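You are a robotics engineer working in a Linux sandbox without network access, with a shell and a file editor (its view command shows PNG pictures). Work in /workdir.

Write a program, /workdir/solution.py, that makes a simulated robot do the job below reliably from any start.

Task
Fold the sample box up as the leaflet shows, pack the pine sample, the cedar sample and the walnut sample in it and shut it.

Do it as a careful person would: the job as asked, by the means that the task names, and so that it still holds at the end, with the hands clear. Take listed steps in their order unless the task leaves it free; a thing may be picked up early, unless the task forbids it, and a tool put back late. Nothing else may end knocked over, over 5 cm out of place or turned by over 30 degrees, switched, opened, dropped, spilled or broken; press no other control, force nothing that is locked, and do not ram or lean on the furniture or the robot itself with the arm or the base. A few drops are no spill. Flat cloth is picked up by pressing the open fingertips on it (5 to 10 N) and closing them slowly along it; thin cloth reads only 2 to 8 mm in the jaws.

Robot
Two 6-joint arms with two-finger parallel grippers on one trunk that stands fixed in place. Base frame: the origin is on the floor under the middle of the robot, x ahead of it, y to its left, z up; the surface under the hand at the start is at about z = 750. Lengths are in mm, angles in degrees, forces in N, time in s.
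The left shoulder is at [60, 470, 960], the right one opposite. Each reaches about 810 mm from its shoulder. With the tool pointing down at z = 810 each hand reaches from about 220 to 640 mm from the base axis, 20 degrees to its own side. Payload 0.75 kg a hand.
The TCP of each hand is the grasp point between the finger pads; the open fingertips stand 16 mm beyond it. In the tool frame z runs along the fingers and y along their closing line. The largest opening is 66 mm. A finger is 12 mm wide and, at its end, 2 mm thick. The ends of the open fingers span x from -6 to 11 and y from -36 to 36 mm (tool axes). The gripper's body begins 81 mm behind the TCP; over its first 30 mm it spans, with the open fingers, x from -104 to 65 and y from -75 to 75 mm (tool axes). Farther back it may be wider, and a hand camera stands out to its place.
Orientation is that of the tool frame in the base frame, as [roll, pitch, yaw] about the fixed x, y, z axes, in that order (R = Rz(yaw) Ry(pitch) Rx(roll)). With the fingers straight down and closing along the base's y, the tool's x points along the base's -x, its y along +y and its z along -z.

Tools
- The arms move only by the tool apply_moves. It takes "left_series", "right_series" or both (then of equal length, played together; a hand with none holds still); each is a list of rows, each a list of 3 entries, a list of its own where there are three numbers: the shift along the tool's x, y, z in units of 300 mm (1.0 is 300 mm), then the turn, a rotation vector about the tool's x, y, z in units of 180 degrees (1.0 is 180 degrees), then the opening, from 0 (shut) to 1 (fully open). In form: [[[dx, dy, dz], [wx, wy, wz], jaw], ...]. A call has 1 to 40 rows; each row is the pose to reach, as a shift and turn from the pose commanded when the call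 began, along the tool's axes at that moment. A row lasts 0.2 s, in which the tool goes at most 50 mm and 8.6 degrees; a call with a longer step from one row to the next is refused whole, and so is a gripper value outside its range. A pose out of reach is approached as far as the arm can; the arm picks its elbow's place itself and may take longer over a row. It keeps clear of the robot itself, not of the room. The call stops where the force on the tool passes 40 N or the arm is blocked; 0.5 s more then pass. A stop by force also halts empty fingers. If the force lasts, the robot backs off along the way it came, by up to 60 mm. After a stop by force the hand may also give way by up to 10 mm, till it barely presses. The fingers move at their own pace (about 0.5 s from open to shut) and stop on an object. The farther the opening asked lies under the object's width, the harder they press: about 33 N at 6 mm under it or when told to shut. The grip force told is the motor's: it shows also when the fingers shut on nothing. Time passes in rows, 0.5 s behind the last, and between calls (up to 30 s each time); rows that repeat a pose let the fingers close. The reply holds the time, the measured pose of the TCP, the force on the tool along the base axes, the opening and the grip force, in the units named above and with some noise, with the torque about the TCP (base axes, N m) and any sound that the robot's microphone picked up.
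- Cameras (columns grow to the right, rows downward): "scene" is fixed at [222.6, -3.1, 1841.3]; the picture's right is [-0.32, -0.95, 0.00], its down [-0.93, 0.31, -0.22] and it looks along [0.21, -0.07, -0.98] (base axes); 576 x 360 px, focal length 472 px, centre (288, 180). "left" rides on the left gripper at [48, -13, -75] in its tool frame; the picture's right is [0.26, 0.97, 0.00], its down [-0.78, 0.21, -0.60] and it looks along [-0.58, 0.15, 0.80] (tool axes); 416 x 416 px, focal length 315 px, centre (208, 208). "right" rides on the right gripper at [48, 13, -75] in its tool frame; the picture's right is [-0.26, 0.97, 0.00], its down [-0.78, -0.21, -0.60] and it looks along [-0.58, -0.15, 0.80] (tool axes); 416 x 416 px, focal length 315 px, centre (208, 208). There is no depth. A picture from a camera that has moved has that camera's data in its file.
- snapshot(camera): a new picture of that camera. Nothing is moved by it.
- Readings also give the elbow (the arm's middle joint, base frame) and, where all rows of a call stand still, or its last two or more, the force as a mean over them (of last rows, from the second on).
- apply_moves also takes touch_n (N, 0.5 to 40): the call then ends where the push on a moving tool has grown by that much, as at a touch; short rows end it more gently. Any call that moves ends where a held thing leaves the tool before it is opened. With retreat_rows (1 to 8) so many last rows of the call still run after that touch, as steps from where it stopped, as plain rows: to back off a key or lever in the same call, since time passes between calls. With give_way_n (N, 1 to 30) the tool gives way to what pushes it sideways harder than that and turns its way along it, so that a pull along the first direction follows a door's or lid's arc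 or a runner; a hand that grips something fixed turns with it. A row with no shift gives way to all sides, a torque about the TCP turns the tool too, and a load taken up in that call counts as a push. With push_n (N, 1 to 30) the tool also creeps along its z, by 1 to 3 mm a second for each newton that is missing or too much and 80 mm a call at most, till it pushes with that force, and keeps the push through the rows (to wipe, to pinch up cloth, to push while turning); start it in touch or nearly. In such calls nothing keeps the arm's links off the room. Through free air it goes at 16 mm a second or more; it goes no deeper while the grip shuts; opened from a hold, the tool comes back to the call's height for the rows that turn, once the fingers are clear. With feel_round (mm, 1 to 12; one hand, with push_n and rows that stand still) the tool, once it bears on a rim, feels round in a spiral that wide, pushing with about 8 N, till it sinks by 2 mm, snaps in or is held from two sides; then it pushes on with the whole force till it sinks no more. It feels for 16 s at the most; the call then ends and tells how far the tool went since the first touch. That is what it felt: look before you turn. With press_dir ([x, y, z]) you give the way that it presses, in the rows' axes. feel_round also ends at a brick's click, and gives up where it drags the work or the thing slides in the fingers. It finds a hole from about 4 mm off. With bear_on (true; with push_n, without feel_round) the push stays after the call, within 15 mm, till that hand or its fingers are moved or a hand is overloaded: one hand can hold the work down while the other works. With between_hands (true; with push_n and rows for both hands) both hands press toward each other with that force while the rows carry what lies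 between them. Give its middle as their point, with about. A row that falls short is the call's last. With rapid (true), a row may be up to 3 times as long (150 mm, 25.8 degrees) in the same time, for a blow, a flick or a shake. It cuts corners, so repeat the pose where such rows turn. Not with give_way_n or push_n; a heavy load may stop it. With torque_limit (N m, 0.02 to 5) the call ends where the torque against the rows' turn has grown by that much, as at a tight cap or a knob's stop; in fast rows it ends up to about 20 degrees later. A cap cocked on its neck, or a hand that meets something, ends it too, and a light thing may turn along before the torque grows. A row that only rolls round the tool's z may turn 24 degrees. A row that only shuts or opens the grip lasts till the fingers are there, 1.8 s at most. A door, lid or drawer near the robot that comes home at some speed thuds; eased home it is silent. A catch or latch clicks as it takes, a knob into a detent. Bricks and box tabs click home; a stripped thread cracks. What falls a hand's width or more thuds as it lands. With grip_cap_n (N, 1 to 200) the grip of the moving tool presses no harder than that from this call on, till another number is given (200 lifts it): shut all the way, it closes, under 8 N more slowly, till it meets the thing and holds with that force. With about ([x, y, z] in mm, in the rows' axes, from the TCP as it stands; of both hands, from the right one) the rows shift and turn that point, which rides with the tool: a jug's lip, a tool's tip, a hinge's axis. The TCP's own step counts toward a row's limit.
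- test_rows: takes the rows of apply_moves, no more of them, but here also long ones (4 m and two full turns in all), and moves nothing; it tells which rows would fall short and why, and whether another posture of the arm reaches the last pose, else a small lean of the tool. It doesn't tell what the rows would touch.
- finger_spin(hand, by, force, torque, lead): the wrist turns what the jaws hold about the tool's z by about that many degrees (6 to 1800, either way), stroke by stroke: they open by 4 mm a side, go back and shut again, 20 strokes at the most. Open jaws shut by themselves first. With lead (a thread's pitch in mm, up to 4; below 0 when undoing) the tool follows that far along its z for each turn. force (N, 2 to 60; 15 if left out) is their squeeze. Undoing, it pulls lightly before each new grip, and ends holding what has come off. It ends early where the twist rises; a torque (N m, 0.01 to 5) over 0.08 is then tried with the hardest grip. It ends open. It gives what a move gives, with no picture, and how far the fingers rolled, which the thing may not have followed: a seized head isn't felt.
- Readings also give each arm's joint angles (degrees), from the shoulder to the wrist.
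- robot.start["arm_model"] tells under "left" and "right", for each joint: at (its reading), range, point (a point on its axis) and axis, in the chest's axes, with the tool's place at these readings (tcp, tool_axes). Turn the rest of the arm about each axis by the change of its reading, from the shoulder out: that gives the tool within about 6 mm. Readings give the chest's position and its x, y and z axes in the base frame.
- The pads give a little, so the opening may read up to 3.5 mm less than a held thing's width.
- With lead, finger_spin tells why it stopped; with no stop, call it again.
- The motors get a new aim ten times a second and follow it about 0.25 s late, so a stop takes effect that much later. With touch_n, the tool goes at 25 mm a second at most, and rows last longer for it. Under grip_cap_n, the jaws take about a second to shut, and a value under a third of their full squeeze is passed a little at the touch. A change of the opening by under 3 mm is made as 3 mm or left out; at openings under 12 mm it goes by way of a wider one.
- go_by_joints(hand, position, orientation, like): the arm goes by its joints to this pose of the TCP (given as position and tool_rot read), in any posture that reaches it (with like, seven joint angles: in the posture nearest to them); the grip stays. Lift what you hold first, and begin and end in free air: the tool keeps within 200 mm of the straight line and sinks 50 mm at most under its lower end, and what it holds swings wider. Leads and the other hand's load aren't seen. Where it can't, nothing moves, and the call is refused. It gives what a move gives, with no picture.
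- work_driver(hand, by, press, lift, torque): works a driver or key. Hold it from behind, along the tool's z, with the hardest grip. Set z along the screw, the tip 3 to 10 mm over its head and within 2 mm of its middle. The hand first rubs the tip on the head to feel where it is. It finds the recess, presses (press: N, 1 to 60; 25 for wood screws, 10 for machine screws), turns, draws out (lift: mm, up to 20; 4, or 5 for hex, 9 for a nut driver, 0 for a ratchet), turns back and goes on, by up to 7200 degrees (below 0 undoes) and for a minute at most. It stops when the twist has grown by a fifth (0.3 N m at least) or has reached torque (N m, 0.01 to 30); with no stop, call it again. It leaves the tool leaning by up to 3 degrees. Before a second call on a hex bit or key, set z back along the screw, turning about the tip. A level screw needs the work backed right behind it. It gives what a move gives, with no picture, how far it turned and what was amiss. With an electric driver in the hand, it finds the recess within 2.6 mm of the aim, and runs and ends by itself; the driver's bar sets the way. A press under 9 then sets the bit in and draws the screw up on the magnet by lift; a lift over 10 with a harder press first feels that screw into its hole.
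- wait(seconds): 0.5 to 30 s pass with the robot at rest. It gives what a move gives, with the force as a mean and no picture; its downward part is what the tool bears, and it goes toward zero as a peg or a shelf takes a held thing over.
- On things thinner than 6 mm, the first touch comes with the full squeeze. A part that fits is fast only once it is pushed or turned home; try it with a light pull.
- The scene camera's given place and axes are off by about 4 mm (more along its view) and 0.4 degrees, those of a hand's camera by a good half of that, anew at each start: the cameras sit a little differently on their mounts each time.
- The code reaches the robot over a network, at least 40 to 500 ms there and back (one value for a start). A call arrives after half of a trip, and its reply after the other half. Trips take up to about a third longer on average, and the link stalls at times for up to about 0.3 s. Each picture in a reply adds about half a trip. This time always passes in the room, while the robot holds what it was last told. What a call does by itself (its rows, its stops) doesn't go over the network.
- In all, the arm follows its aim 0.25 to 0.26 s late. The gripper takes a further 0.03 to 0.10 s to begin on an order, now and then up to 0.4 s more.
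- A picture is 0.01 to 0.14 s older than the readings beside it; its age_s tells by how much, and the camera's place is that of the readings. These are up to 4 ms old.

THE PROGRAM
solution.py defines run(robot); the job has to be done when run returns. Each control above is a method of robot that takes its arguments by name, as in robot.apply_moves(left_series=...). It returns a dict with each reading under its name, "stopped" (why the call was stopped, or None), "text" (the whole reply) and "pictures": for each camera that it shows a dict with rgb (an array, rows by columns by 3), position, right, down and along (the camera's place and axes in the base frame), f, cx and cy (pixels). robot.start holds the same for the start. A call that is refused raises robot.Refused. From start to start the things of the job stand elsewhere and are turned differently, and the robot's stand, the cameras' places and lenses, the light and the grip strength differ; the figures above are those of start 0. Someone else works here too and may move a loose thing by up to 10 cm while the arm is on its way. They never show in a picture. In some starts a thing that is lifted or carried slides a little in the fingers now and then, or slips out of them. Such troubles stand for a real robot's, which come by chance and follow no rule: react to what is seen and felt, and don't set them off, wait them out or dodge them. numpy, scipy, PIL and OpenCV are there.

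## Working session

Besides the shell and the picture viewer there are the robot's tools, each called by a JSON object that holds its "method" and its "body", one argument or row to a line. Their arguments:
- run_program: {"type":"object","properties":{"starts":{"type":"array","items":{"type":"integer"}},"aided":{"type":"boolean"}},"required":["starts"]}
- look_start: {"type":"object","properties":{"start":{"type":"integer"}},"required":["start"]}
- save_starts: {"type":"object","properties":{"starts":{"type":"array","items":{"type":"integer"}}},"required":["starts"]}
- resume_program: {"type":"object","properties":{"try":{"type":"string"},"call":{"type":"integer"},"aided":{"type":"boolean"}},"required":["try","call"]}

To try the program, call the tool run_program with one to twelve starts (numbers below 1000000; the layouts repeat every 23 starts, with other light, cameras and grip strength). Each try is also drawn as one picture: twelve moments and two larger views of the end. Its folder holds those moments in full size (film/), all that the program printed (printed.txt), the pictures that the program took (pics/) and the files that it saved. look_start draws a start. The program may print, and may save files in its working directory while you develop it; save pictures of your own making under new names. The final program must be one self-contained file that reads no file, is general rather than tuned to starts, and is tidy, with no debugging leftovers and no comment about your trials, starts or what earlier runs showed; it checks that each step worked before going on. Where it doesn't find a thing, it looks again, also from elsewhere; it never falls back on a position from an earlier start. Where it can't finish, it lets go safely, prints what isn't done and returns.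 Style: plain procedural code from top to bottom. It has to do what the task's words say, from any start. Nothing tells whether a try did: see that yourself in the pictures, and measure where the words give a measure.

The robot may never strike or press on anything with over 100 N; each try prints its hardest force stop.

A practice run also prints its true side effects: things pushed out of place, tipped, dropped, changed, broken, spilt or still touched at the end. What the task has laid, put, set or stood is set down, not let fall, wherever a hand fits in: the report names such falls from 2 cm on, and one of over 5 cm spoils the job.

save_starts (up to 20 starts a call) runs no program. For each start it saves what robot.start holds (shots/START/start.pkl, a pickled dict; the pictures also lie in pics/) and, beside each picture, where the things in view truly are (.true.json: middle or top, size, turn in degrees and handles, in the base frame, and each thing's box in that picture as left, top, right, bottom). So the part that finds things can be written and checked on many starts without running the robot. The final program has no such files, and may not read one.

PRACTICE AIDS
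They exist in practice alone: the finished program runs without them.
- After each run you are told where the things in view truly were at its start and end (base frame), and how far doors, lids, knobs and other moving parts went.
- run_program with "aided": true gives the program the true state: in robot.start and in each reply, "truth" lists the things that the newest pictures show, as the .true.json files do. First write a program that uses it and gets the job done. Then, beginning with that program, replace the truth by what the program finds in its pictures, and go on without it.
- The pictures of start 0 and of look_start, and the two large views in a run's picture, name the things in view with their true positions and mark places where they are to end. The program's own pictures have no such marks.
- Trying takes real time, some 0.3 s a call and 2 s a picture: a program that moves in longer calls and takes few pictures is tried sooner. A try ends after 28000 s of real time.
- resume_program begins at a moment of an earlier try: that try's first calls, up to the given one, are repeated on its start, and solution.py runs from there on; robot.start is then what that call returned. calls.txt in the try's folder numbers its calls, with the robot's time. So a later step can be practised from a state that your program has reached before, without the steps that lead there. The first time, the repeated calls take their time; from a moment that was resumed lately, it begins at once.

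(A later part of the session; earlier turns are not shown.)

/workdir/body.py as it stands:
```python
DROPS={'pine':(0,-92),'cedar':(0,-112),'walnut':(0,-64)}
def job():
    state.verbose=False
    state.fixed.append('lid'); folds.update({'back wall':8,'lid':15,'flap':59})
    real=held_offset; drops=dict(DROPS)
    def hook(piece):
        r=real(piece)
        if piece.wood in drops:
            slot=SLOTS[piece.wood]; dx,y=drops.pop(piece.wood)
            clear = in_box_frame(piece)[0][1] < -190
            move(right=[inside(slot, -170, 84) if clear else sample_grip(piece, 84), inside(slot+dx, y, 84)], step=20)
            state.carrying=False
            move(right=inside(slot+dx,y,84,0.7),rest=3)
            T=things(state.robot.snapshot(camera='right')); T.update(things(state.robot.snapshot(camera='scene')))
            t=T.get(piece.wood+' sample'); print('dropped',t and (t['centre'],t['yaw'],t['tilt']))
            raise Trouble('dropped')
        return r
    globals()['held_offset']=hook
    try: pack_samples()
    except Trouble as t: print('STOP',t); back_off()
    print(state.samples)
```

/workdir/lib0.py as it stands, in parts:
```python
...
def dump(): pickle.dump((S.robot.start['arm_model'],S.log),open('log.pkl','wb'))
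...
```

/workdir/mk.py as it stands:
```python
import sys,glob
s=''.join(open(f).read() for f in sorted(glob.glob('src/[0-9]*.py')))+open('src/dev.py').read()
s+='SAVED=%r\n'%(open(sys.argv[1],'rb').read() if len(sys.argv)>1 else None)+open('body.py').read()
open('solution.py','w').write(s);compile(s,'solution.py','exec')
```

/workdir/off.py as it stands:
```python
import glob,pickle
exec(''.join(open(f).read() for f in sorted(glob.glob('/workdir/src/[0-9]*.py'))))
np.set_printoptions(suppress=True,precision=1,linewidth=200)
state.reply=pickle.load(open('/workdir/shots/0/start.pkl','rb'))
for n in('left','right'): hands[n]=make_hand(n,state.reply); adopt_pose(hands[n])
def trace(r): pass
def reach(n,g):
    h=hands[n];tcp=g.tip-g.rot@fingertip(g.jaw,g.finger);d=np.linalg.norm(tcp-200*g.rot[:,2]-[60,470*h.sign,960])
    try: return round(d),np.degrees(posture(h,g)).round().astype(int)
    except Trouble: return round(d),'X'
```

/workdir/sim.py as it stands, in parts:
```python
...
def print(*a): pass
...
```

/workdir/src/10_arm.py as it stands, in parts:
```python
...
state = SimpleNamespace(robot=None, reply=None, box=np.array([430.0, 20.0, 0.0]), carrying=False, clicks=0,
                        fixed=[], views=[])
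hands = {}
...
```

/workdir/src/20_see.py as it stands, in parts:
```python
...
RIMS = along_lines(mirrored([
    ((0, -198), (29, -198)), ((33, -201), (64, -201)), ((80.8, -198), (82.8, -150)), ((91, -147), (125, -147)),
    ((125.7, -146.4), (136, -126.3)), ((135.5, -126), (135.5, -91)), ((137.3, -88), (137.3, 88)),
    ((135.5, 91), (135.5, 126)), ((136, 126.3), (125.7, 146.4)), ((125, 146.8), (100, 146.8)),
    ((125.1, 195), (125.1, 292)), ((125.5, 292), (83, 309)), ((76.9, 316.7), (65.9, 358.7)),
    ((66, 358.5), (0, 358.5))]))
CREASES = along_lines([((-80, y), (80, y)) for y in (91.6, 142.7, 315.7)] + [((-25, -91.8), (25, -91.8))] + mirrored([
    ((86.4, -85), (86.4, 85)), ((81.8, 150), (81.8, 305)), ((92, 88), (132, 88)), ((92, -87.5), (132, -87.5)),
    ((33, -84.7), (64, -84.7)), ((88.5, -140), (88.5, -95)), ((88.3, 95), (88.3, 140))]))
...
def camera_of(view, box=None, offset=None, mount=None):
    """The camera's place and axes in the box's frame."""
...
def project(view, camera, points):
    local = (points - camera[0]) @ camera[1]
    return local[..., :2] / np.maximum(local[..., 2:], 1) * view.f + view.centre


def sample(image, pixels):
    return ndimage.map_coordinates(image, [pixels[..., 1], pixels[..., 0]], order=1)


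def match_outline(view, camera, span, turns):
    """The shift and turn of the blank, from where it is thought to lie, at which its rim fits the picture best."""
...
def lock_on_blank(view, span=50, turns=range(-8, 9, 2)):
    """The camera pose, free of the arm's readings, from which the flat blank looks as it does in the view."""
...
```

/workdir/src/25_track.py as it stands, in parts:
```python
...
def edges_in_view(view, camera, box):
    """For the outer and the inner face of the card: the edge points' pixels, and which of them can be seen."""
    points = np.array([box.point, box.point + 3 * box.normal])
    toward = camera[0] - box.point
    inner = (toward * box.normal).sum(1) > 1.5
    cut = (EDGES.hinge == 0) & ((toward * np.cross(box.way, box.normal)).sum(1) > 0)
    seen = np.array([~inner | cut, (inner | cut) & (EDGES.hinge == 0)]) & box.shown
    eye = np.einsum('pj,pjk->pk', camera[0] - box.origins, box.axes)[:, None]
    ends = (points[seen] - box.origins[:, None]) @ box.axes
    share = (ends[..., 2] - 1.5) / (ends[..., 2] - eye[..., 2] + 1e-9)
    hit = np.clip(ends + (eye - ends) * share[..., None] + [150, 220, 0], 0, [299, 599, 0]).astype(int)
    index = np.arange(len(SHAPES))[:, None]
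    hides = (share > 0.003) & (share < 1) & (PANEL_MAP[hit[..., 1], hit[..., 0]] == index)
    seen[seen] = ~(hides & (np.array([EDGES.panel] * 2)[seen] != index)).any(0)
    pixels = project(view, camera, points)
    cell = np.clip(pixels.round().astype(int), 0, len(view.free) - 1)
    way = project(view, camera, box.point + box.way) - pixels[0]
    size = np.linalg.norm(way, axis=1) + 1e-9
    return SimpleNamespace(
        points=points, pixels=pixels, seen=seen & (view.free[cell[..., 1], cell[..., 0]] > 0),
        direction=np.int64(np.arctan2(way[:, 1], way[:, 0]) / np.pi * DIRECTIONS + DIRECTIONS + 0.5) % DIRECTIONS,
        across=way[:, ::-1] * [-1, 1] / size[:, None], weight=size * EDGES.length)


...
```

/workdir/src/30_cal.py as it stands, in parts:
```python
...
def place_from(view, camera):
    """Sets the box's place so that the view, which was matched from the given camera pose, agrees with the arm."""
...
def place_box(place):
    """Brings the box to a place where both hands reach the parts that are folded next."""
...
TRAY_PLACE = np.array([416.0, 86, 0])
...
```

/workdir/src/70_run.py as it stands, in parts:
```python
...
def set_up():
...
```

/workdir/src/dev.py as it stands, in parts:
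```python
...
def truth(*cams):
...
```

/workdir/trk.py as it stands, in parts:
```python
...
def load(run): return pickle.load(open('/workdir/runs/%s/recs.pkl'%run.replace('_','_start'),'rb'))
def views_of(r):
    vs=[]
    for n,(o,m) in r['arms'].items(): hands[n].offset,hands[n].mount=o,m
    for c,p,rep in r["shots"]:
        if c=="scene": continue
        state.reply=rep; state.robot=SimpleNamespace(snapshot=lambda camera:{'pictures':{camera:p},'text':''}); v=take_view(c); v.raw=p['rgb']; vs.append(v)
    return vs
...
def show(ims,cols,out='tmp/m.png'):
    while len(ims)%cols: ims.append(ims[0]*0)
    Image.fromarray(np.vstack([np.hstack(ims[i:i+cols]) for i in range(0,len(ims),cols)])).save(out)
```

View /workdir/runs/085_start401/film.png

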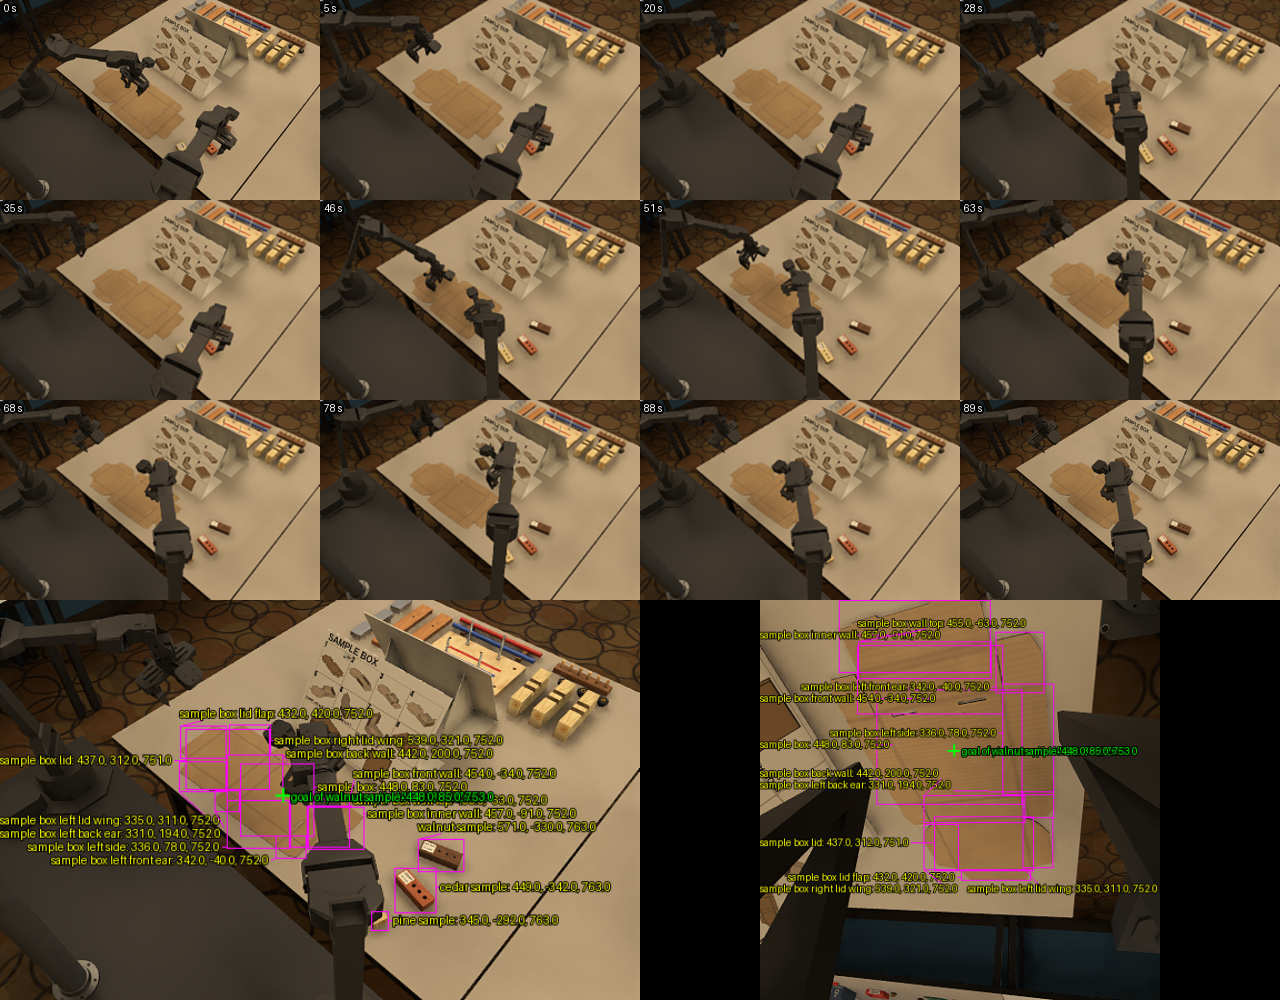

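```bash
cd /workdir && ls runs/085_start401 runs/085_start401/pics | head -70; cut -c1-100 runs/085_start401/calls.txt | tail -32; cat mont.py
```

```text
runs/085_start401:
calls.txt
film
film.png
pics
printed.txt
solution.py

runs/085_start401/pics:
000_left.json
000_left.png
000_right.json
000_right.png
000_scene.json
000_scene.png
005_left.json
005_left.png
007_left.json
007_left.png
009_left.json
009_left.png
012_left.json
012_left.png
014_left.json
014_left.png
016_left.json
016_left.png
020_right.json
020_right.png
022_right.json
022_right.png
025_right.json
025_right.png
027_right.json
027_right.png
029_right.json
029_right.png
033_left.json
033_left.png
034_right.json
034_right.png
044_left.json
044_left.png
045_right.json
045_right.png
048_left.json
048_left.png
049_right.json
049_right.png
052_left.json
052_left.png
053_right.json
053_right.png
055_left.json
055_left.png
057_right.json
057_right.png
059_left.json
059_left.png
060_right.json
060_right.png
063_left.json
063_left.png
064_right.json
064_right.png
067_left.json
067_left.png
068_right.json
068_right.png
071_left.json
27 40.0 s apply_moves
28 40.1 s snapshot
29 40.2 s snapshot
30 43.3 s apply_moves
31 44.3 s apply_moves
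32 45.9 s apply_moves
33 49.1 s apply_moves
34 51.1 s apply_moves
35 52.9 s apply_moves
36 53.0 s snapshot
37 53.1 s snapshot
38 57.7 s apply_moves
39 57.8 s snapshot
40 57.9 s snapshot
41 62.8 s apply_moves
42 62.9 s snapshot
43 63.0 s snapshot
44 67.8 s apply_moves
45 67.9 s snapshot
46 68.0 s snapshot
47 72.6 s apply_moves
48 72.7 s snapshot
49 72.8 s snapshot
50 77.8 s apply_moves
51 77.9 s snapshot
52 78.0 s snapshot
53 83.1 s apply_moves
54 83.1 s snapshot
55 83.3 s snapshot
56 88.3 s apply_moves
57 88.4 s snapshot
58 88.6 s snapshot
import sys
from PIL import Image, ImageDraw
def mont(files,out,cols=3,scale=1.0):
    ims=[Image.open(f).convert('RGB') for f in files]
    w=int(max(i.width for i in ims)*scale);h=int(max(i.height for i in ims)*scale)
    W=Image.new('RGB',(w*cols,h*((len(ims)+cols-1)//cols)))
    for k,(i,f) in enumerate(zip(ims,files)):
        i=i.resize((int(i.width*scale),int(i.height*scale)),Image.LANCZOS)
        ImageDraw.Draw(i).text((3,3),f.split('/')[-1],fill=(0,255,255))
        W.paste(i,((k%cols)*w,(k//cols)*h))
    W.save(out)
if __name__=='__main__':
    mont(sys.argv[4:],sys.argv[1],int(sys.argv[2]),float(sys.argv[3]))
```

```bash
cd /workdir && P=runs/085_start401/pics; python3 mont.py tmp/a.png 4 0.9 $P/033_left.png $P/034_right.png $P/044_left.png $P/045_right.png $P/048_left.png $P/049_right.png $P/052_left.png $P/053_right.png $P/055_left.png $P/057_right.png $P/059_left.png $P/060_right.png; printf 'def job():\n    run_all(state.robot)\n' > body.py
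```

```text
(no output)
```

View /workdir/tmp/a.png

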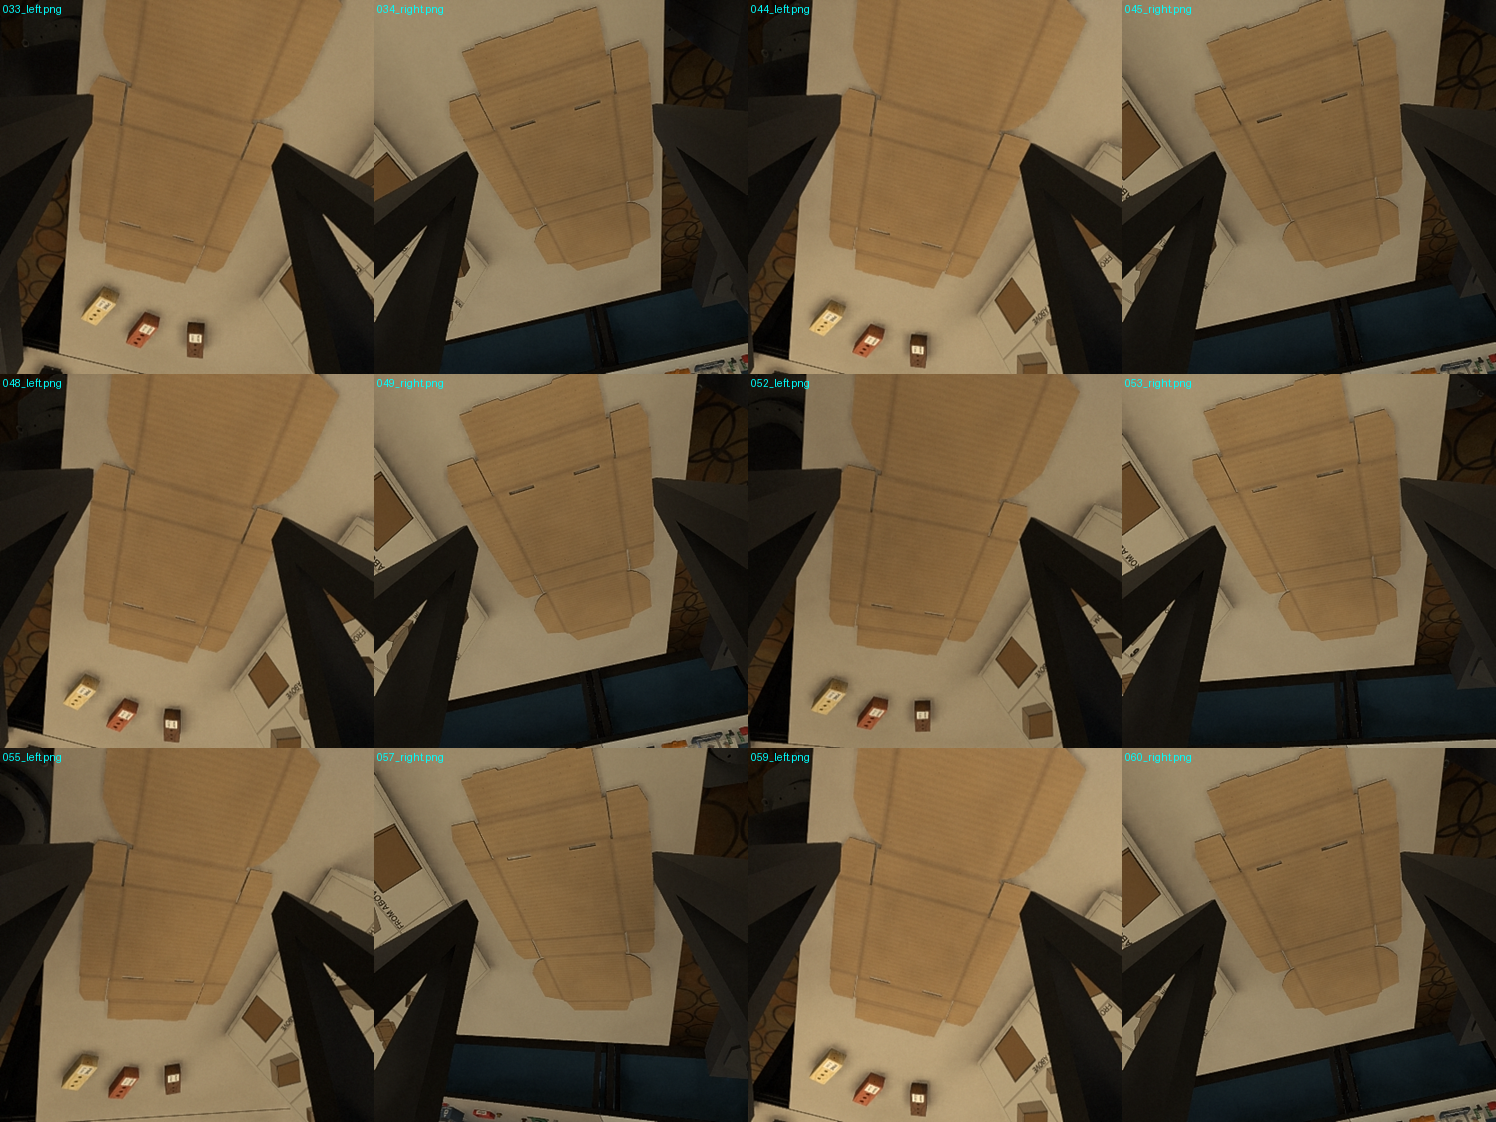

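```bash
cd /workdir && cat > body.py <<'E'
def job():
    state.verbose=True
    set_up(); print(state.box); truth()
    place_box(TRAY_PLACE); truth()
E
python3 mk.py; sed -n 80,170p src/20_see.py
```

```text
        inside = np.zeros(clear.shape, np.uint8)
        corners = (OUTLINE @ turn('z', yaw)[:2, :2].T - [xs[0], ys[0]]) / cell
        cv2.fillPoly(inside, [np.int32(corners * 16)], 1, shift=4)
        inside = inside.astype(np.float32)
        score = cv2.matchTemplate(contrast, (inside - cv2.blur(inside, (13, 13)))[n:-n, n:-n], cv2.TM_CCORR)
        row, column = np.unravel_index(score.argmax(), score.shape)
        if score.max() > best[0]:
            best = score.max(), np.array([(column - n) * cell, (row - n) * cell, yaw])
    return best


def find_lines(view, camera, reach):
    """Points of the flat blank's rim and creases, the pixels where they are seen, and the lines' normals there."""
    found = []
    across = np.arange(-reach - 4, reach + 4.01, 0.25)
    for (points, normals), is_rim in ((RIMS, True), (CREASES, False)):
        points = points.copy()
        if is_rim:
            points[((camera[0] - points) * normals).sum(1) > 0, 2] = 0
        pixels = project(view, camera, points[:, None] + normals[:, None] * across[None, :, None])
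        clear = sample(view.clear, pixels)
        profile = ndimage.uniform_filter1d(sample(view.red if is_rim else view.light, pixels), 3, axis=0)
        if is_rim:
            mean = ndimage.uniform_filter1d(profile, 13, axis=1)
            strength = (mean[:, 10:-22] - mean[:, 22:-10]) / 0.08
        else:
            mean = ndimage.uniform_filter1d(profile, 7, axis=1)
            strength = (np.minimum(profile[:, :-32], profile[:, 32:]) - mean[:, 16:-16]) / 0.02
        peak = strength.argmax(1)
        good = (clear.mean(1) > 0.85) & (clear[:, 0] > 0.9) & (clear[:, -1] > 0.9)
        good &= (strength.max(1) > 1) & (peak > 0) & (peak < strength.shape[1] - 1)
        way = project(view, camera, points + np.cross(normals, [0, 0, 1])) - project(view, camera, points)
        way = way[:, ::-1] * [-1, 1] / (np.linalg.norm(way, axis=1)[:, None] + 1e-9)
        found.append((points[good], pixels[np.arange(len(peak)), peak + 16][good], way[good]))
    return [np.concatenate(part) for part in zip(*found)]


def line_misses(view, camera, lines):
    return ((project(view, camera, lines[0]) - lines[1]) * lines[2]).sum(1)


def lock_on_blank(view, span=50, turns=range(-8, 9, 2)):
    """The camera pose, free of the arm's readings, from which the flat blank looks as it does in the view."""
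    camera = camera_of(view)
    x, y, yaw = match_outline(view, camera, span, turns)[1]
    camera = (camera[0] - [x, y, 0]) @ turn('z', yaw), turn('z', -yaw) @ camera[1]
    for reach in (10, 7, 5, 4, 3):
        lines = find_lines(view, camera, reach)

        def misses(change):
            moved = camera[0] + change[:3], spin(change[3:]) @ camera[1]
            return np.r_[line_misses(view, moved, lines), change[:3] * 0.05, change[3:] * 10]
        change = least_squares(misses, np.zeros(6), loss='cauchy', f_scale=reach / 4, x_scale=[3] * 3 + [0.01] * 3).x
        camera = camera[0] + change[:3], spin(change[3:]) @ camera[1]
    view.lines = find_lines(view, camera, 2.5)
    view.fit = np.sum(np.abs(line_misses(view, camera, view.lines)) < 1)
    return camera


def solve_arms(views):
    """Fits the joints' zero errors, the cameras' seats and the blank's place to the lines seen."""
    spread = np.r_[np.radians([0.5, 0.5, 0.5, 3, 1.5, 4]), 1.5, 1.5, 3.5, np.radians([0.25] * 3)]
    start = state.box.copy()

    def parts(x, name):
        values = x[3:15] * spread if name == 'left' else x[15:27] * spread
        return values[:6], values[6:]

    def misses(x):
        return np.concatenate([line_misses(v, camera_of(v, start + x[:3], *parts(x, v.hand.name)), v.lines)
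                               for v in views] + [x[3:] * 3, x[:3] * 0.01])
    x = least_squares(misses, np.zeros(27), loss='soft_l1', f_scale=3).x
    x = least_squares(misses, x, loss='cauchy', f_scale=2).x
    state.box = start + x[:3]
    for name, hand in hands.items():
        hand.offset, hand.mount = parts(x, name)


def view_aim(name, target, distance, rot):
    """The aim at which a hand's camera looks from a distance at a point of the table."""
    sign = hands[name].sign
    camera = np.array([*target, TABLE]) - rot @ [-0.58, 0.15 * sign, 0.8] * distance
    return room_aim(camera + rot @ (fingertip(1, 0) - [48, -13 * sign, -75]), rot, 1.0)
```

{"method": "run_program", "body": {
  "starts": [401],
  "aided": true
}}

```text
start 401: the program ran to its end; ended at 57 s after 42 calls; force stops 0; side effects: none; picture: runs/086_start401/film.png
truly, at the start (base frame, mm): sample box middle [415.0, 32.0, 751.0], turned 1.0 degrees; pine sample middle [345.0, -292.0, 763.0], turned -109.0 degrees; sample box inside top [415.0, 33.0, 753.0], turned 1.0 degrees; cedar sample middle [449.0, -342.0, 763.0], turned -102.0 degrees; walnut sample middle [571.0, -330.0, 763.0], turned -74.0 degrees; sample box left side middle [303.0, 30.0, 751.0], turned to 0.0 degrees (shut 90.0, open 0.0); sample box left front ear middle [305.0, -87.0, 751.0], turned to -0.0 degrees (shut 90.0, open 0.0); sample box left back ear middle [302.0, 147.0, 751.0], turned to 0.0 degrees (shut 90.0, open 0.0); sample box front wall middle [417.0, -86.0, 751.0], turned to -0.0 degrees (shut 90.0, open 0.0); sample box back wall middle [414.0, 149.0, 751.0], turned to -0.0 degrees (shut 90.0, open 0.0); sample box wall top middle [417.0, -114.0, 751.0], turned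 to -0.0 degrees (shut 90.0, open 0.0); sample box right side middle [528.0, 33.0, 751.0], turned to 0.0 degrees (shut 90.0, open 0.0); sample box inner wall middle [418.0, -143.0, 751.0], turned to 0.0 degrees (shut 90.0, open 0.0); sample box right front ear middle [529.0, -84.0, 751.0], turned to -0.0 degrees (shut 90.0, open 0.0); sample box right back ear middle [526.0, 150.0, 751.0], turned to 0.0 degrees (shut 90.0, open 0.0); sample box left lid wing middle [310.0, 263.0, 751.0], turned to 0.0 degrees (shut 90.0, open 0.0)
truly, at the end (base frame, mm): sample box middle [415.0, 32.0, 751.0], turned 1.0 degrees; pine sample middle [345.0, -292.0, 763.0], turned -109.0 degrees; sample box inside top [415.0, 33.0, 753.0], turned 1.0 degrees; cedar sample middle [449.0, -342.0, 763.0], turned -102.0 degrees; walnut sample middle [571.0, -330.0, 763.0], turned -74.0 degrees; sample box left lid wing middle [310.0, 263.0, 751.0], turned to 0.0 degrees (shut 90.0, open 0.0); sample box inner wall middle [418.0, -143.0, 751.0], turned to 0.0 degrees (shut 90.0, open 0.0); sample box left front ear middle [305.0, -87.0, 751.0], turned to -0.0 degrees (shut 90.0, open 0.0); sample box wall top middle [417.0, -114.0, 751.0], turned to -0.0 degrees (shut 90.0, open 0.0); sample box lid middle [412.0, 261.0, 751.0], turned to 0.0 degrees (shut 90.0, open 0.0); sample box left back ear middle [302.0, 147.0, 751.0], turned to 0.0 degrees (shut 90.0, open 0.0); sample box front wall middle [417.0, -86.0, 751.0], turned to -0.0 degrees (shut 90.0, open 0.0); sample box back wall middle [414.0, 149.0, 751.0], turned to -0.0 degrees (shut 90.0, open 0.0); sample box lid flap middle [411.0, 368.0, 751.0], turned to 0.0 degrees (shut 90.0, open 0.0); sample box right lid wing middle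 [514.0, 266.0, 751.0], turned to 0.0 degrees (shut 90.0, open 0.0); sample box right front ear middle [529.0, -84.0, 751.0], turned to -0.0 degrees (shut 90.0, open 0.0)
truly, parts that move: sample box left side turns from 90 (shut) to 0 (open) degrees: 0 at the start, 0 to 0 on the way, 0 at the end; sample box left front ear turns from 90 (shut) to 0 (open) degrees: -0 at the start, -0 to -0 on the way, -0 at the end; sample box left back ear turns from 90 (shut) to 0 (open) degrees: 0 at the start, 0 to 0 on the way, 0 at the end; sample box front wall turns from 90 (shut) to 0 (open) degrees: -0 at the start, -0 to -0 on the way, -0 at the end; sample box back wall turns from 90 (shut) to 0 (open) degrees: -0 at the start, -0 to -0 on the way, -0 at the end; sample box wall top turns from 90 (shut) to 0 (open) degrees: -0 at the start, -0 to -0 on the way, -0 at the end; sample box right side turns from 90 (shut) to 0 (open) degrees: 0 at the start, 0 to 0 on the way, 0 at the end; sample box inner wall turns from 90 (shut) to 0 (open) degrees: 0 at the start, 0 to 0 on the way, 0 at the end
#1 2s set_up | l [-100 381 211] e[0.2 1.2 0.7] F[7 -3 2] 8 w66.1/0
#2 3s set_up | r [-100 -421 211] e[-0.2 -1.2 0.7] F[8 1 1] 9 w66.1/0
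#3 5s find_blank | l [-76 227 243] e[-1.9 0.2 -2.3] F[-8 5 -3] 10 w66.1/0
#5 7s calibrate | l [-36 300 159] e[-1. 0.2 -1.3] F[0 -2 4] 4 w66.1/0
#7 10s calibrate | l [-15 205 166] e[-1.6 -1.4 -0.7] F[-4 10 1] 11 w66.1/0
#9 13s calibrate | l [-74 193 154] e[0.7 -0. -0.5] F[8 -12 0] 14 w66.1/0
#11 15s calibrate | l [-140 127 143] e[-1.5 0.2 0.1] F[5 -11 0] 12 w66.1/0
#13 17s calibrate | l [-37 138 174] e[1.5 1.9 -1.3] F[-9 7 -2] 12 w66.1/0
#15 20s calibrate | l [-66 449 211] e[-0.4 -0.8 0.6] F[7 -3 2] 8 w66.1/0
#16 22s calibrate | r [-56 -214 159] e[-0.1 -0.3 -1.1] F[-6 -4 0] 8 w66.1/0
#18 25s calibrate | r [-23 -123 165] e[-0.6 0.7 -1.1] F[-5 -7 0] 9 w66.1/0
#20 28s calibrate | r [-81 -103 155] e[0.6 0.1 0.2] F[9 10 -2] 14 w66.1/0
#22 30s calibrate | r [-135 -28 143] e[-0.2 0.1 -0.6] F[8 9 -2] 13 w66.1/0
#24 32s calibrate | r [-37 -53 175] e[0.7 -1.8 -0.9] F[-10 -5 0] 11 w66.1/0
#26 35s calibrate | r [-120 -348 210] e[-0.2 0.4 -0.2] F[6 2 1] 6 w66.1/0
#27 40s look | l [4 215 279] e[-1.4 0.4 -1.1] F[-10 5 -6] 13 w66.1/0 | r [4 -201 270] e[-0.9 -1.5 -0.3] F[-9 -6 -4] 11 w66.1/0
30  0.82 391,37,-1  
#31 45s look | l [6 216 280] e[1.2 1.2 -0.4] F[11 -6 4] 13 w66.1/0 | r [3 -200 270] e[-1.7 0.2 -0. ] F[-7 -7 -3] 11 w66.1/0
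34  0.63 375,51,-1 e[-16.  14.  -0.] 
#35 51s look | l [-35 215 280] e[0.1 0.2 0. ] F[8 -6 3] 10 w66.1/0 | r [-34 -201 270] e[0.5 -1.2 0.1] F[8 6 3] 11 w66.1/0
38  0.64 392,31,-0 e[ 1. -6.  1.] 
#39 56s look | l [-75 214 281] e[0.3 -0.7 1. ] F[6 -6 3] 9 w66.1/0 | r [-76 -200 271] e[-0.6 0.3 0.9] F[6 7 2] 9 w66.1/0
42  0.61 397,34,-2 e[ 5. -4. -0.] 
FAILED 42 ['job', 'set_up', 'look'] Trouble('the box was not found')
```

```bash
cd /workdir && grep -v "^#" runs/086_start401/log.txt; for r in 078_start300 078_start303 078_start304 080_start305 080_start306 080_start307; do grep -v "^#" runs/$r/log.txt | head -5 | cut -c1-330; done; cat ov.py; python3 ov.py 086_401:30 086_401:34
```

```text
blank 309 [430.  20.   0.]
[245, 395, 248, 304, 381, 350, 119, 184, 162, 118]
calibration [551 351 375 426 364 287  71 183  97  79]
[(array([ 2.5,  0.8, -0.2, -2.9,  1.8, -0.5]), array([-0.2, -0.1, -1.2]), array([-0.6, -0.1,  0. ])), (array([ 3.7,  1.3, -1.2, -0.3,  1.9,  7.1]), array([ 2. ,  9.1, -3.7]), array([-1.4, -0.4,  0. ]))] [393.6  23.6  -1.7]
== 30  0.82 391,37,-1  
wide 0.6087863781306053 [382.5  53.8  -2.2]
== 34  0.63 375,51,-1 e[-16.  14.  -0.] 
wide 0.6151736777950667 [395.   32.   -0.1]
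== 38  0.64 392,31,-0 e[ 1. -6.  1.] 
wide 0.5826674480844081 [376.   48.3  -0.8]
== 42  0.61 397,34,-2 e[ 5. -4. -0.] 
wide 0.6023100738156405 [399.3  35.3  -0.8]
blank 678 [419.3  24.6 -15.8]
[724, 385, 503, 480, 387, 731, 455, 512, 416, 423]
calibration [709 378 495 478 382 733 443 479 409 404]
[(array([-0.3,  0.2, -0.3,  0. ,  0.3,  5.3]), array([ 1.1,  1.9, -0.3]), array([-0.2,  0.1, -0. ])), (array([-1.4, -0.2, -0.6,  4.4,  1.3, -0.3]), array([-0.9, -0.7,  0.7]), array([-0.1, -0.3,  0. ]))] [442.1  37.7 -10.4]
== 30  0.93 441,37,-10  
blank 718 [414.7 -13.4  11.5]
[357, 415, 431, 424, 377, 666, 409, 475, 390, 426]
calibration [703 395 422 407 357 666 356 394 332 410]
[(array([ 0.3,  0.3, -0.2, -1.3,  1.2,  1.6]), array([ 0.1, -0.3, -4.3]), array([ 0.,  0., -0.])), (array([-0.5, -0.3,  0.4,  2.8,  0.6, -0.4]), array([-0. ,  2.9, -1.3]), array([-0.2, -0.2, -0. ]))] [415.4   1.9  12.4]
== 30  0.93 415,1,12  
blank 705 [417.7   2.5   8.9]
[327, 454, 478, 488, 401, 811, 404, 482, 374, 387]
calibration [732 448 457 481 395 808 385 473 367 387]
[(array([ 0.7,  0.4, -0.3, -2.7, -0. , -0.7]), array([ 0.7, -0.9, -0.6]), array([-0.3,  0.1,  0. ])), (array([-0.5, -0.1,  0.3,  1.4, -0.4, -0.9]), array([-1.5, -1.3, -1.1]), array([ 0.2, -0.2,  0. ]))] [420.   15.8   6.4]
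== 30  0.93 420,14,7  
blank 705 [430.  20.   0.]
[733, 485, 481, 477, 439, 781, 448, 529, 401, 442]
calibration [712 480 484 477 439 778 447 523 400 435]
[(array([-0.7, -0. , -0.1,  1.4,  0.7, -2. ]), array([ 1.5, -0.4, -3.9]), array([-0.2, -0. ,  0. ])), (array([ 0.6, -0.3,  0.4, -1.1, -1. ,  2.2]), array([-2.7, -0. ,  4.4]), array([0.1, 0.1, 0. ]))] [487.4  -4.9  11.9]
== 30  0.93 487,-5,12  
blank 635 [430.  20.   0.]
[782, 431, 442, 488, 398, 799, 401, 446, 389, 354]
calibration [783 420 427 482 387 792 389 441 356 355]
[(array([-0.3, -0.1,  0.2,  0.9,  0.6, -0.4]), array([-1. , -1.5, -0.9]), array([-0.2,  0.1,  0. ])), (array([ 0.4,  0.5, -0.6, -2. ,  3.3, -1. ]), array([-2.7, -1.4,  2.4]), array([-0. , -0.1,  0. ]))] [469.8  44.2   7.8]
== 30  0.93 470,43,8  
blank 675 [430.  20.   0.]
[794, 407, 479, 481, 424, 709, 449, 508, 411, 466]
calibration [795 403 479 473 424 703 431 513 400 467]
[(array([-1. , -0.3,  0.4,  0.8,  0.5, -2.4]), array([ 1.7, -1.9, -3.2]), array([-0.1,  0.1,  0. ])), (array([-0.7, -0.4,  0.4,  3.2, -1.4,  0. ]), array([1.2, 2.1, 1.3]), array([ 0.1, -0.3, -0. ]))] [453.8  24.9   0.3]
== 30  0.94 453,24,0  
exec(open('trk.py').read())
import sys
ims=[]
for a in sys.argv[1:]:
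    run,num=a.rsplit(':',1)
    r=[r for r in load(run) if r['call']==int(num)][0]
    state.box=r['est'][0]; folds.update(r['est'][1]); vs=views_of(r)[-2:]
    for v in vs: add_edge_maps(v)
    fit_box(vs,list(SHAPES),[],(4,3,2))
    ims+=[overlay(v,sc=1.25 if len(sys.argv)>2 else 2,txt=a) for v in vs]
    print(a,{k:(round(v),r['folds'].get(k)) for k,v in folds.items() if abs(v-r['folds'].get(k,v))>3})
show(ims,2 if len(ims)<5 else 3 if len(ims)==6 else 4,'tmp/a.png')
086_401:30 {}
086_401:34 {}
```

View /workdir/tmp/a.png

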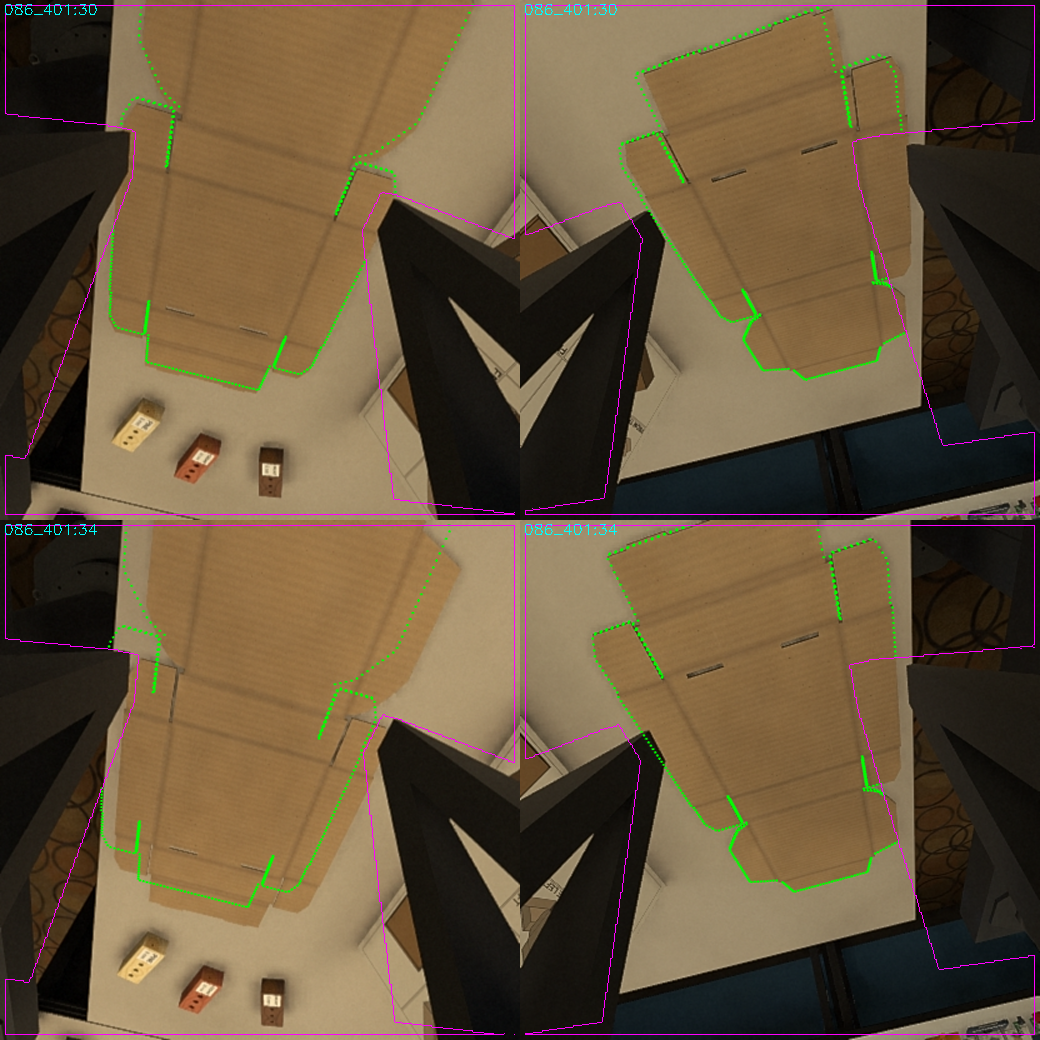

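```bash
cd /workdir && cat > tmp/c1.py <<'E'
exec(open('trk.py').read())
import sys
r=load(sys.argv[1])[0]
vs=views_of(r)[:11]
for h in hands.values(): h.offset=np.zeros(6); h.mount=np.zeros(6)
state.box=np.array([430.,20,0]); ims=[]
def draw(v,cam,txt):
    im=np.ascontiguousarray(v.raw).astype('uint8').copy()
    im[v.clear<.5]=im[v.clear<.5]//2+np.uint8([0,0,90])
    for p in project(v,cam,np.r_[RIMS[0],CREASES[0]]): cv2.circle(im,tuple(np.int32(p*16)),8,(0,255,0),-1,cv2.LINE_AA,4)
    cv2.putText(im,txt,(3,14),0,.5,(0,255,255),1); return im
v=vs[0]; cam=lock_on_blank(v,170,range(-60,61,3)); place_from(v,cam); print(v.fit,state.box); ims.append(draw(v,cam,str(v.fit)))
for v in vs[1:]:
    m=match_outline(v,camera_of(v),60,range(-12,13,2))
    cam=lock_on_blank(v,60,range(-12,13,2)); print(v.fit,m); ims.append(draw(v,cam,str(v.fit)))
v=vs[0]; ims.append(np.uint8(np.clip((v.red-.2)*255,0,255))[...,None].repeat(3,2))
show(ims,4,'tmp/a.png')
E
python3 tmp/c1.py 086_401
```

```text
309 [425.7 -44.2   3.9]
245 (np.float32(508.66736), array([-10.,  -4.,  -2.]))
395 (np.float32(426.64383), array([-16.,  60.,   0.]))
247 (np.float32(554.74274), array([-8., 30.,  2.]))
304 (np.float32(489.89392), array([-12.,  50.,   4.]))
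381 (np.float32(321.2222), array([-2., 60.,  0.]))
350 (np.float32(355.8512), array([-4., 60., -2.]))
119 (np.float32(215.40417), array([-12.,  60.,  -2.]))
184 (np.float32(450.40384), array([-2., 60., -4.]))
162 (np.float32(296.195), array([ 2., 60., -4.]))
118 (np.float32(214.43968), array([ 2., 56., -4.]))
```

View /workdir/tmp/a.png

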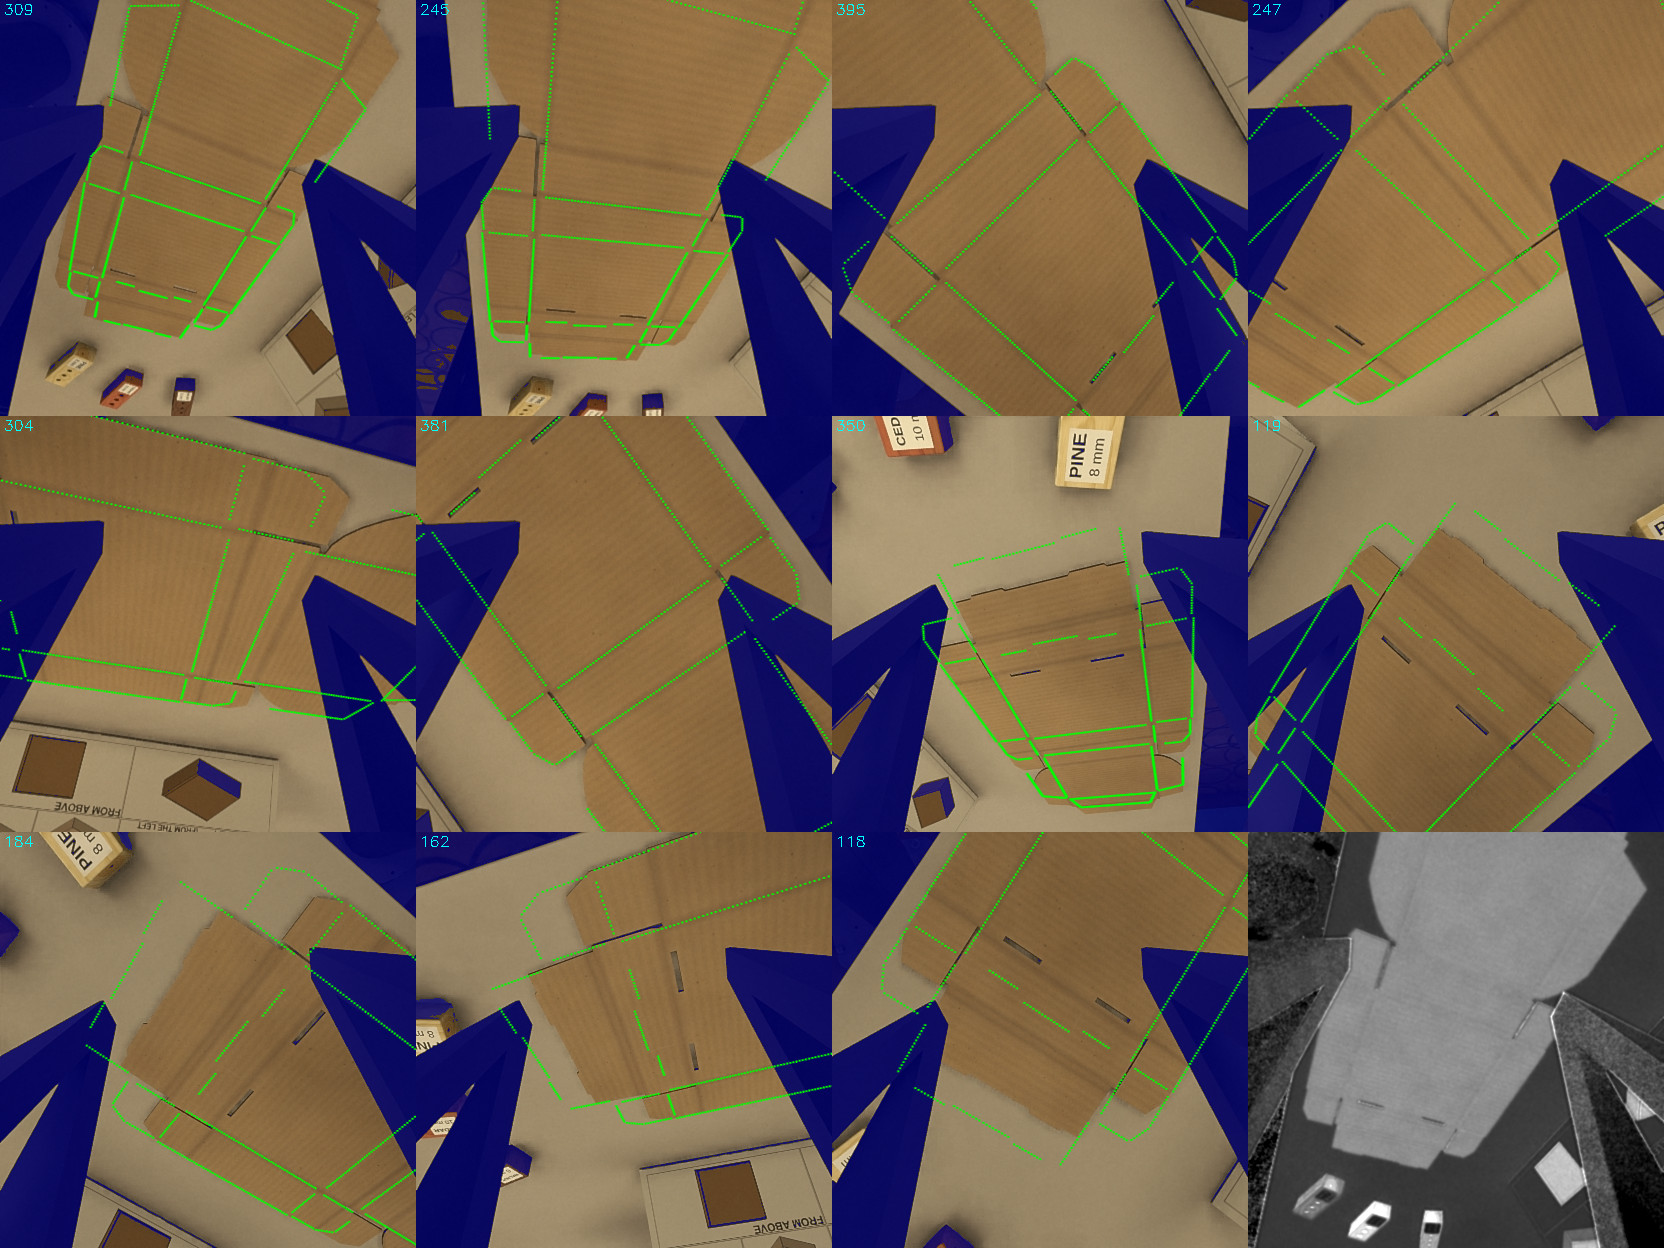

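```bash
cd /workdir && ls runs/*/recs.pkl | wc -l; nproc; cat off.py; cat > tmp/c2.py <<'E'
exec(open('trk.py').read())
import glob,sys
out={}
for f in sorted(glob.glob('runs/*/recs.pkl')):
    try: R=pickle.load(open(f,'rb'))
    except Exception as e: continue
    if not R or len(R[0]['shots'])<13 or R[0]['call']>60: continue
    s=f.split('/')[1]; st=s.split('start')[1]
    r=R[0]; vs=[x for x in r['shots'] if x[0]!='scene']
    if len(vs)!=13: continue
    out[st]=(s,r)
pickle.dump(out,open('tmp/cal_set.pkl','wb'))
print(len(out),[v[0] for v in out.values()])
E
python3 tmp/c2.py
```

```text
36
2
import glob,pickle
exec(''.join(open(f).read() for f in sorted(glob.glob('/workdir/src/[0-9]*.py'))))
np.set_printoptions(suppress=True,precision=1,linewidth=200)
state.reply=pickle.load(open('/workdir/shots/0/start.pkl','rb'))
for n in('left','right'): hands[n]=make_hand(n,state.reply); adopt_pose(hands[n])
def trace(r): pass
def reach(n,g):
    h=hands[n];tcp=g.tip-g.rot@fingertip(g.jaw,g.finger);d=np.linalg.norm(tcp-200*g.rot[:,2]-[60,470*h.sign,960])
    try: return round(d),np.degrees(posture(h,g)).round().astype(int)
    except Trouble: return round(d),'X'
18 ['072_start100', '072_start101', '072_start102', '072_start103', '072_start104', '072_start105', '074_start200', '073_start202', '074_start201', '074_start203', '074_start204', '078_start300', '078_start303', '078_start304', '080_start305', '080_start306', '080_start307', '086_start401']
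```

```bash
cd /workdir && cat > tmp/c3.py <<'E'
exec(open('trk.py').read())
import sys
S=pickle.load(open('tmp/cal_set.pkl','rb')); rng=np.random.default_rng(0)
P=np.r_[RIMS[0],CREASES[0]]
def shown(v,cam): return sample(ndimage.minimum_filter(v.clear,7),project(v,cam,P))>.9
good=[];bad=[];T={}
for st,(s,r) in S.items():
    if st=='401': continue
    vs=views_of(r)[:11]; box=r['est'][0]
    for i,v in enumerate(vs):
        state.box=box.copy(); v.hand.offset,v.hand.mount=r['arms'][v.hand.name]
        true=lock_on_blank(v,8,[0]); m=shown(v,true); good.append((v.fit/m.sum(),v.fit,st,i)); T[st,i]=true
        if i in(0,3,7):
            v.hand.offset=v.hand.offset+np.radians([.5,.5,.5,3,1.5,4])*rng.normal(size=6)*1.5
            t=time.time(); cam=lock_on_blank(v,170,range(-60,61,3)) if i==0 else lock_on_blank(v,60,range(-12,13,2)); t=time.time()-t
            e=np.linalg.norm(project(v,cam,P[m])-project(v,true,P[m]),axis=1).mean()
            if e>2: print(st,i,round(e),v.fit,round(v.fit/shown(v,cam).sum(),2),round(t,2))
print([(round(a,2),b,c,d) for a,b,c,d in sorted(good)[:12]],np.median([g[0] for g in good]))
pickle.dump(T,open('tmp/cal_true.pkl','wb'))
E
time python3 tmp/c3.py | sed 's/np.float64//g;s/np.int64//g'
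```

```text
100 3 18 292 0.6 0.12
102 0 34 251 0.27 0.28
104 3 16 287 0.63 0.12
105 0 8 370 0.57 0.3
105 7 7 194 0.45 0.14
202 0 12 409 0.64 0.29
201 7 23 143 0.27 0.13
203 0 6 417 0.65 0.28
203 7 7 210 0.47 0.13
300 3 15 220 0.37 0.12
303 7 20 183 0.38 0.13
304 0 25 153 0.18 0.32
304 7 3 252 0.63 0.18
305 3 10 282 0.57 0.13
306 7 7 223 0.46 0.14
307 0 24 322 0.49 0.29
307 7 60 92 0.23 0.13
[((0.81), (632), '104', 6), ((0.82), (709), '307', 6), ((0.83), (720), '100', 6), ((0.83), (706), '103', 1), ((0.83), (402), '103', 7), ((0.84), (733), '201', 6), ((0.85), (731), '300', 6), ((0.85), (449), '307', 7), ((0.86), (665), '303', 6), ((0.86), (732), '305', 1), ((0.87), (740), '200', 6), ((0.87), (358), '200', 9)] 0.9452380952380952
real	0m27.110s
user	0m26.842s
sys	0m0.383s
```

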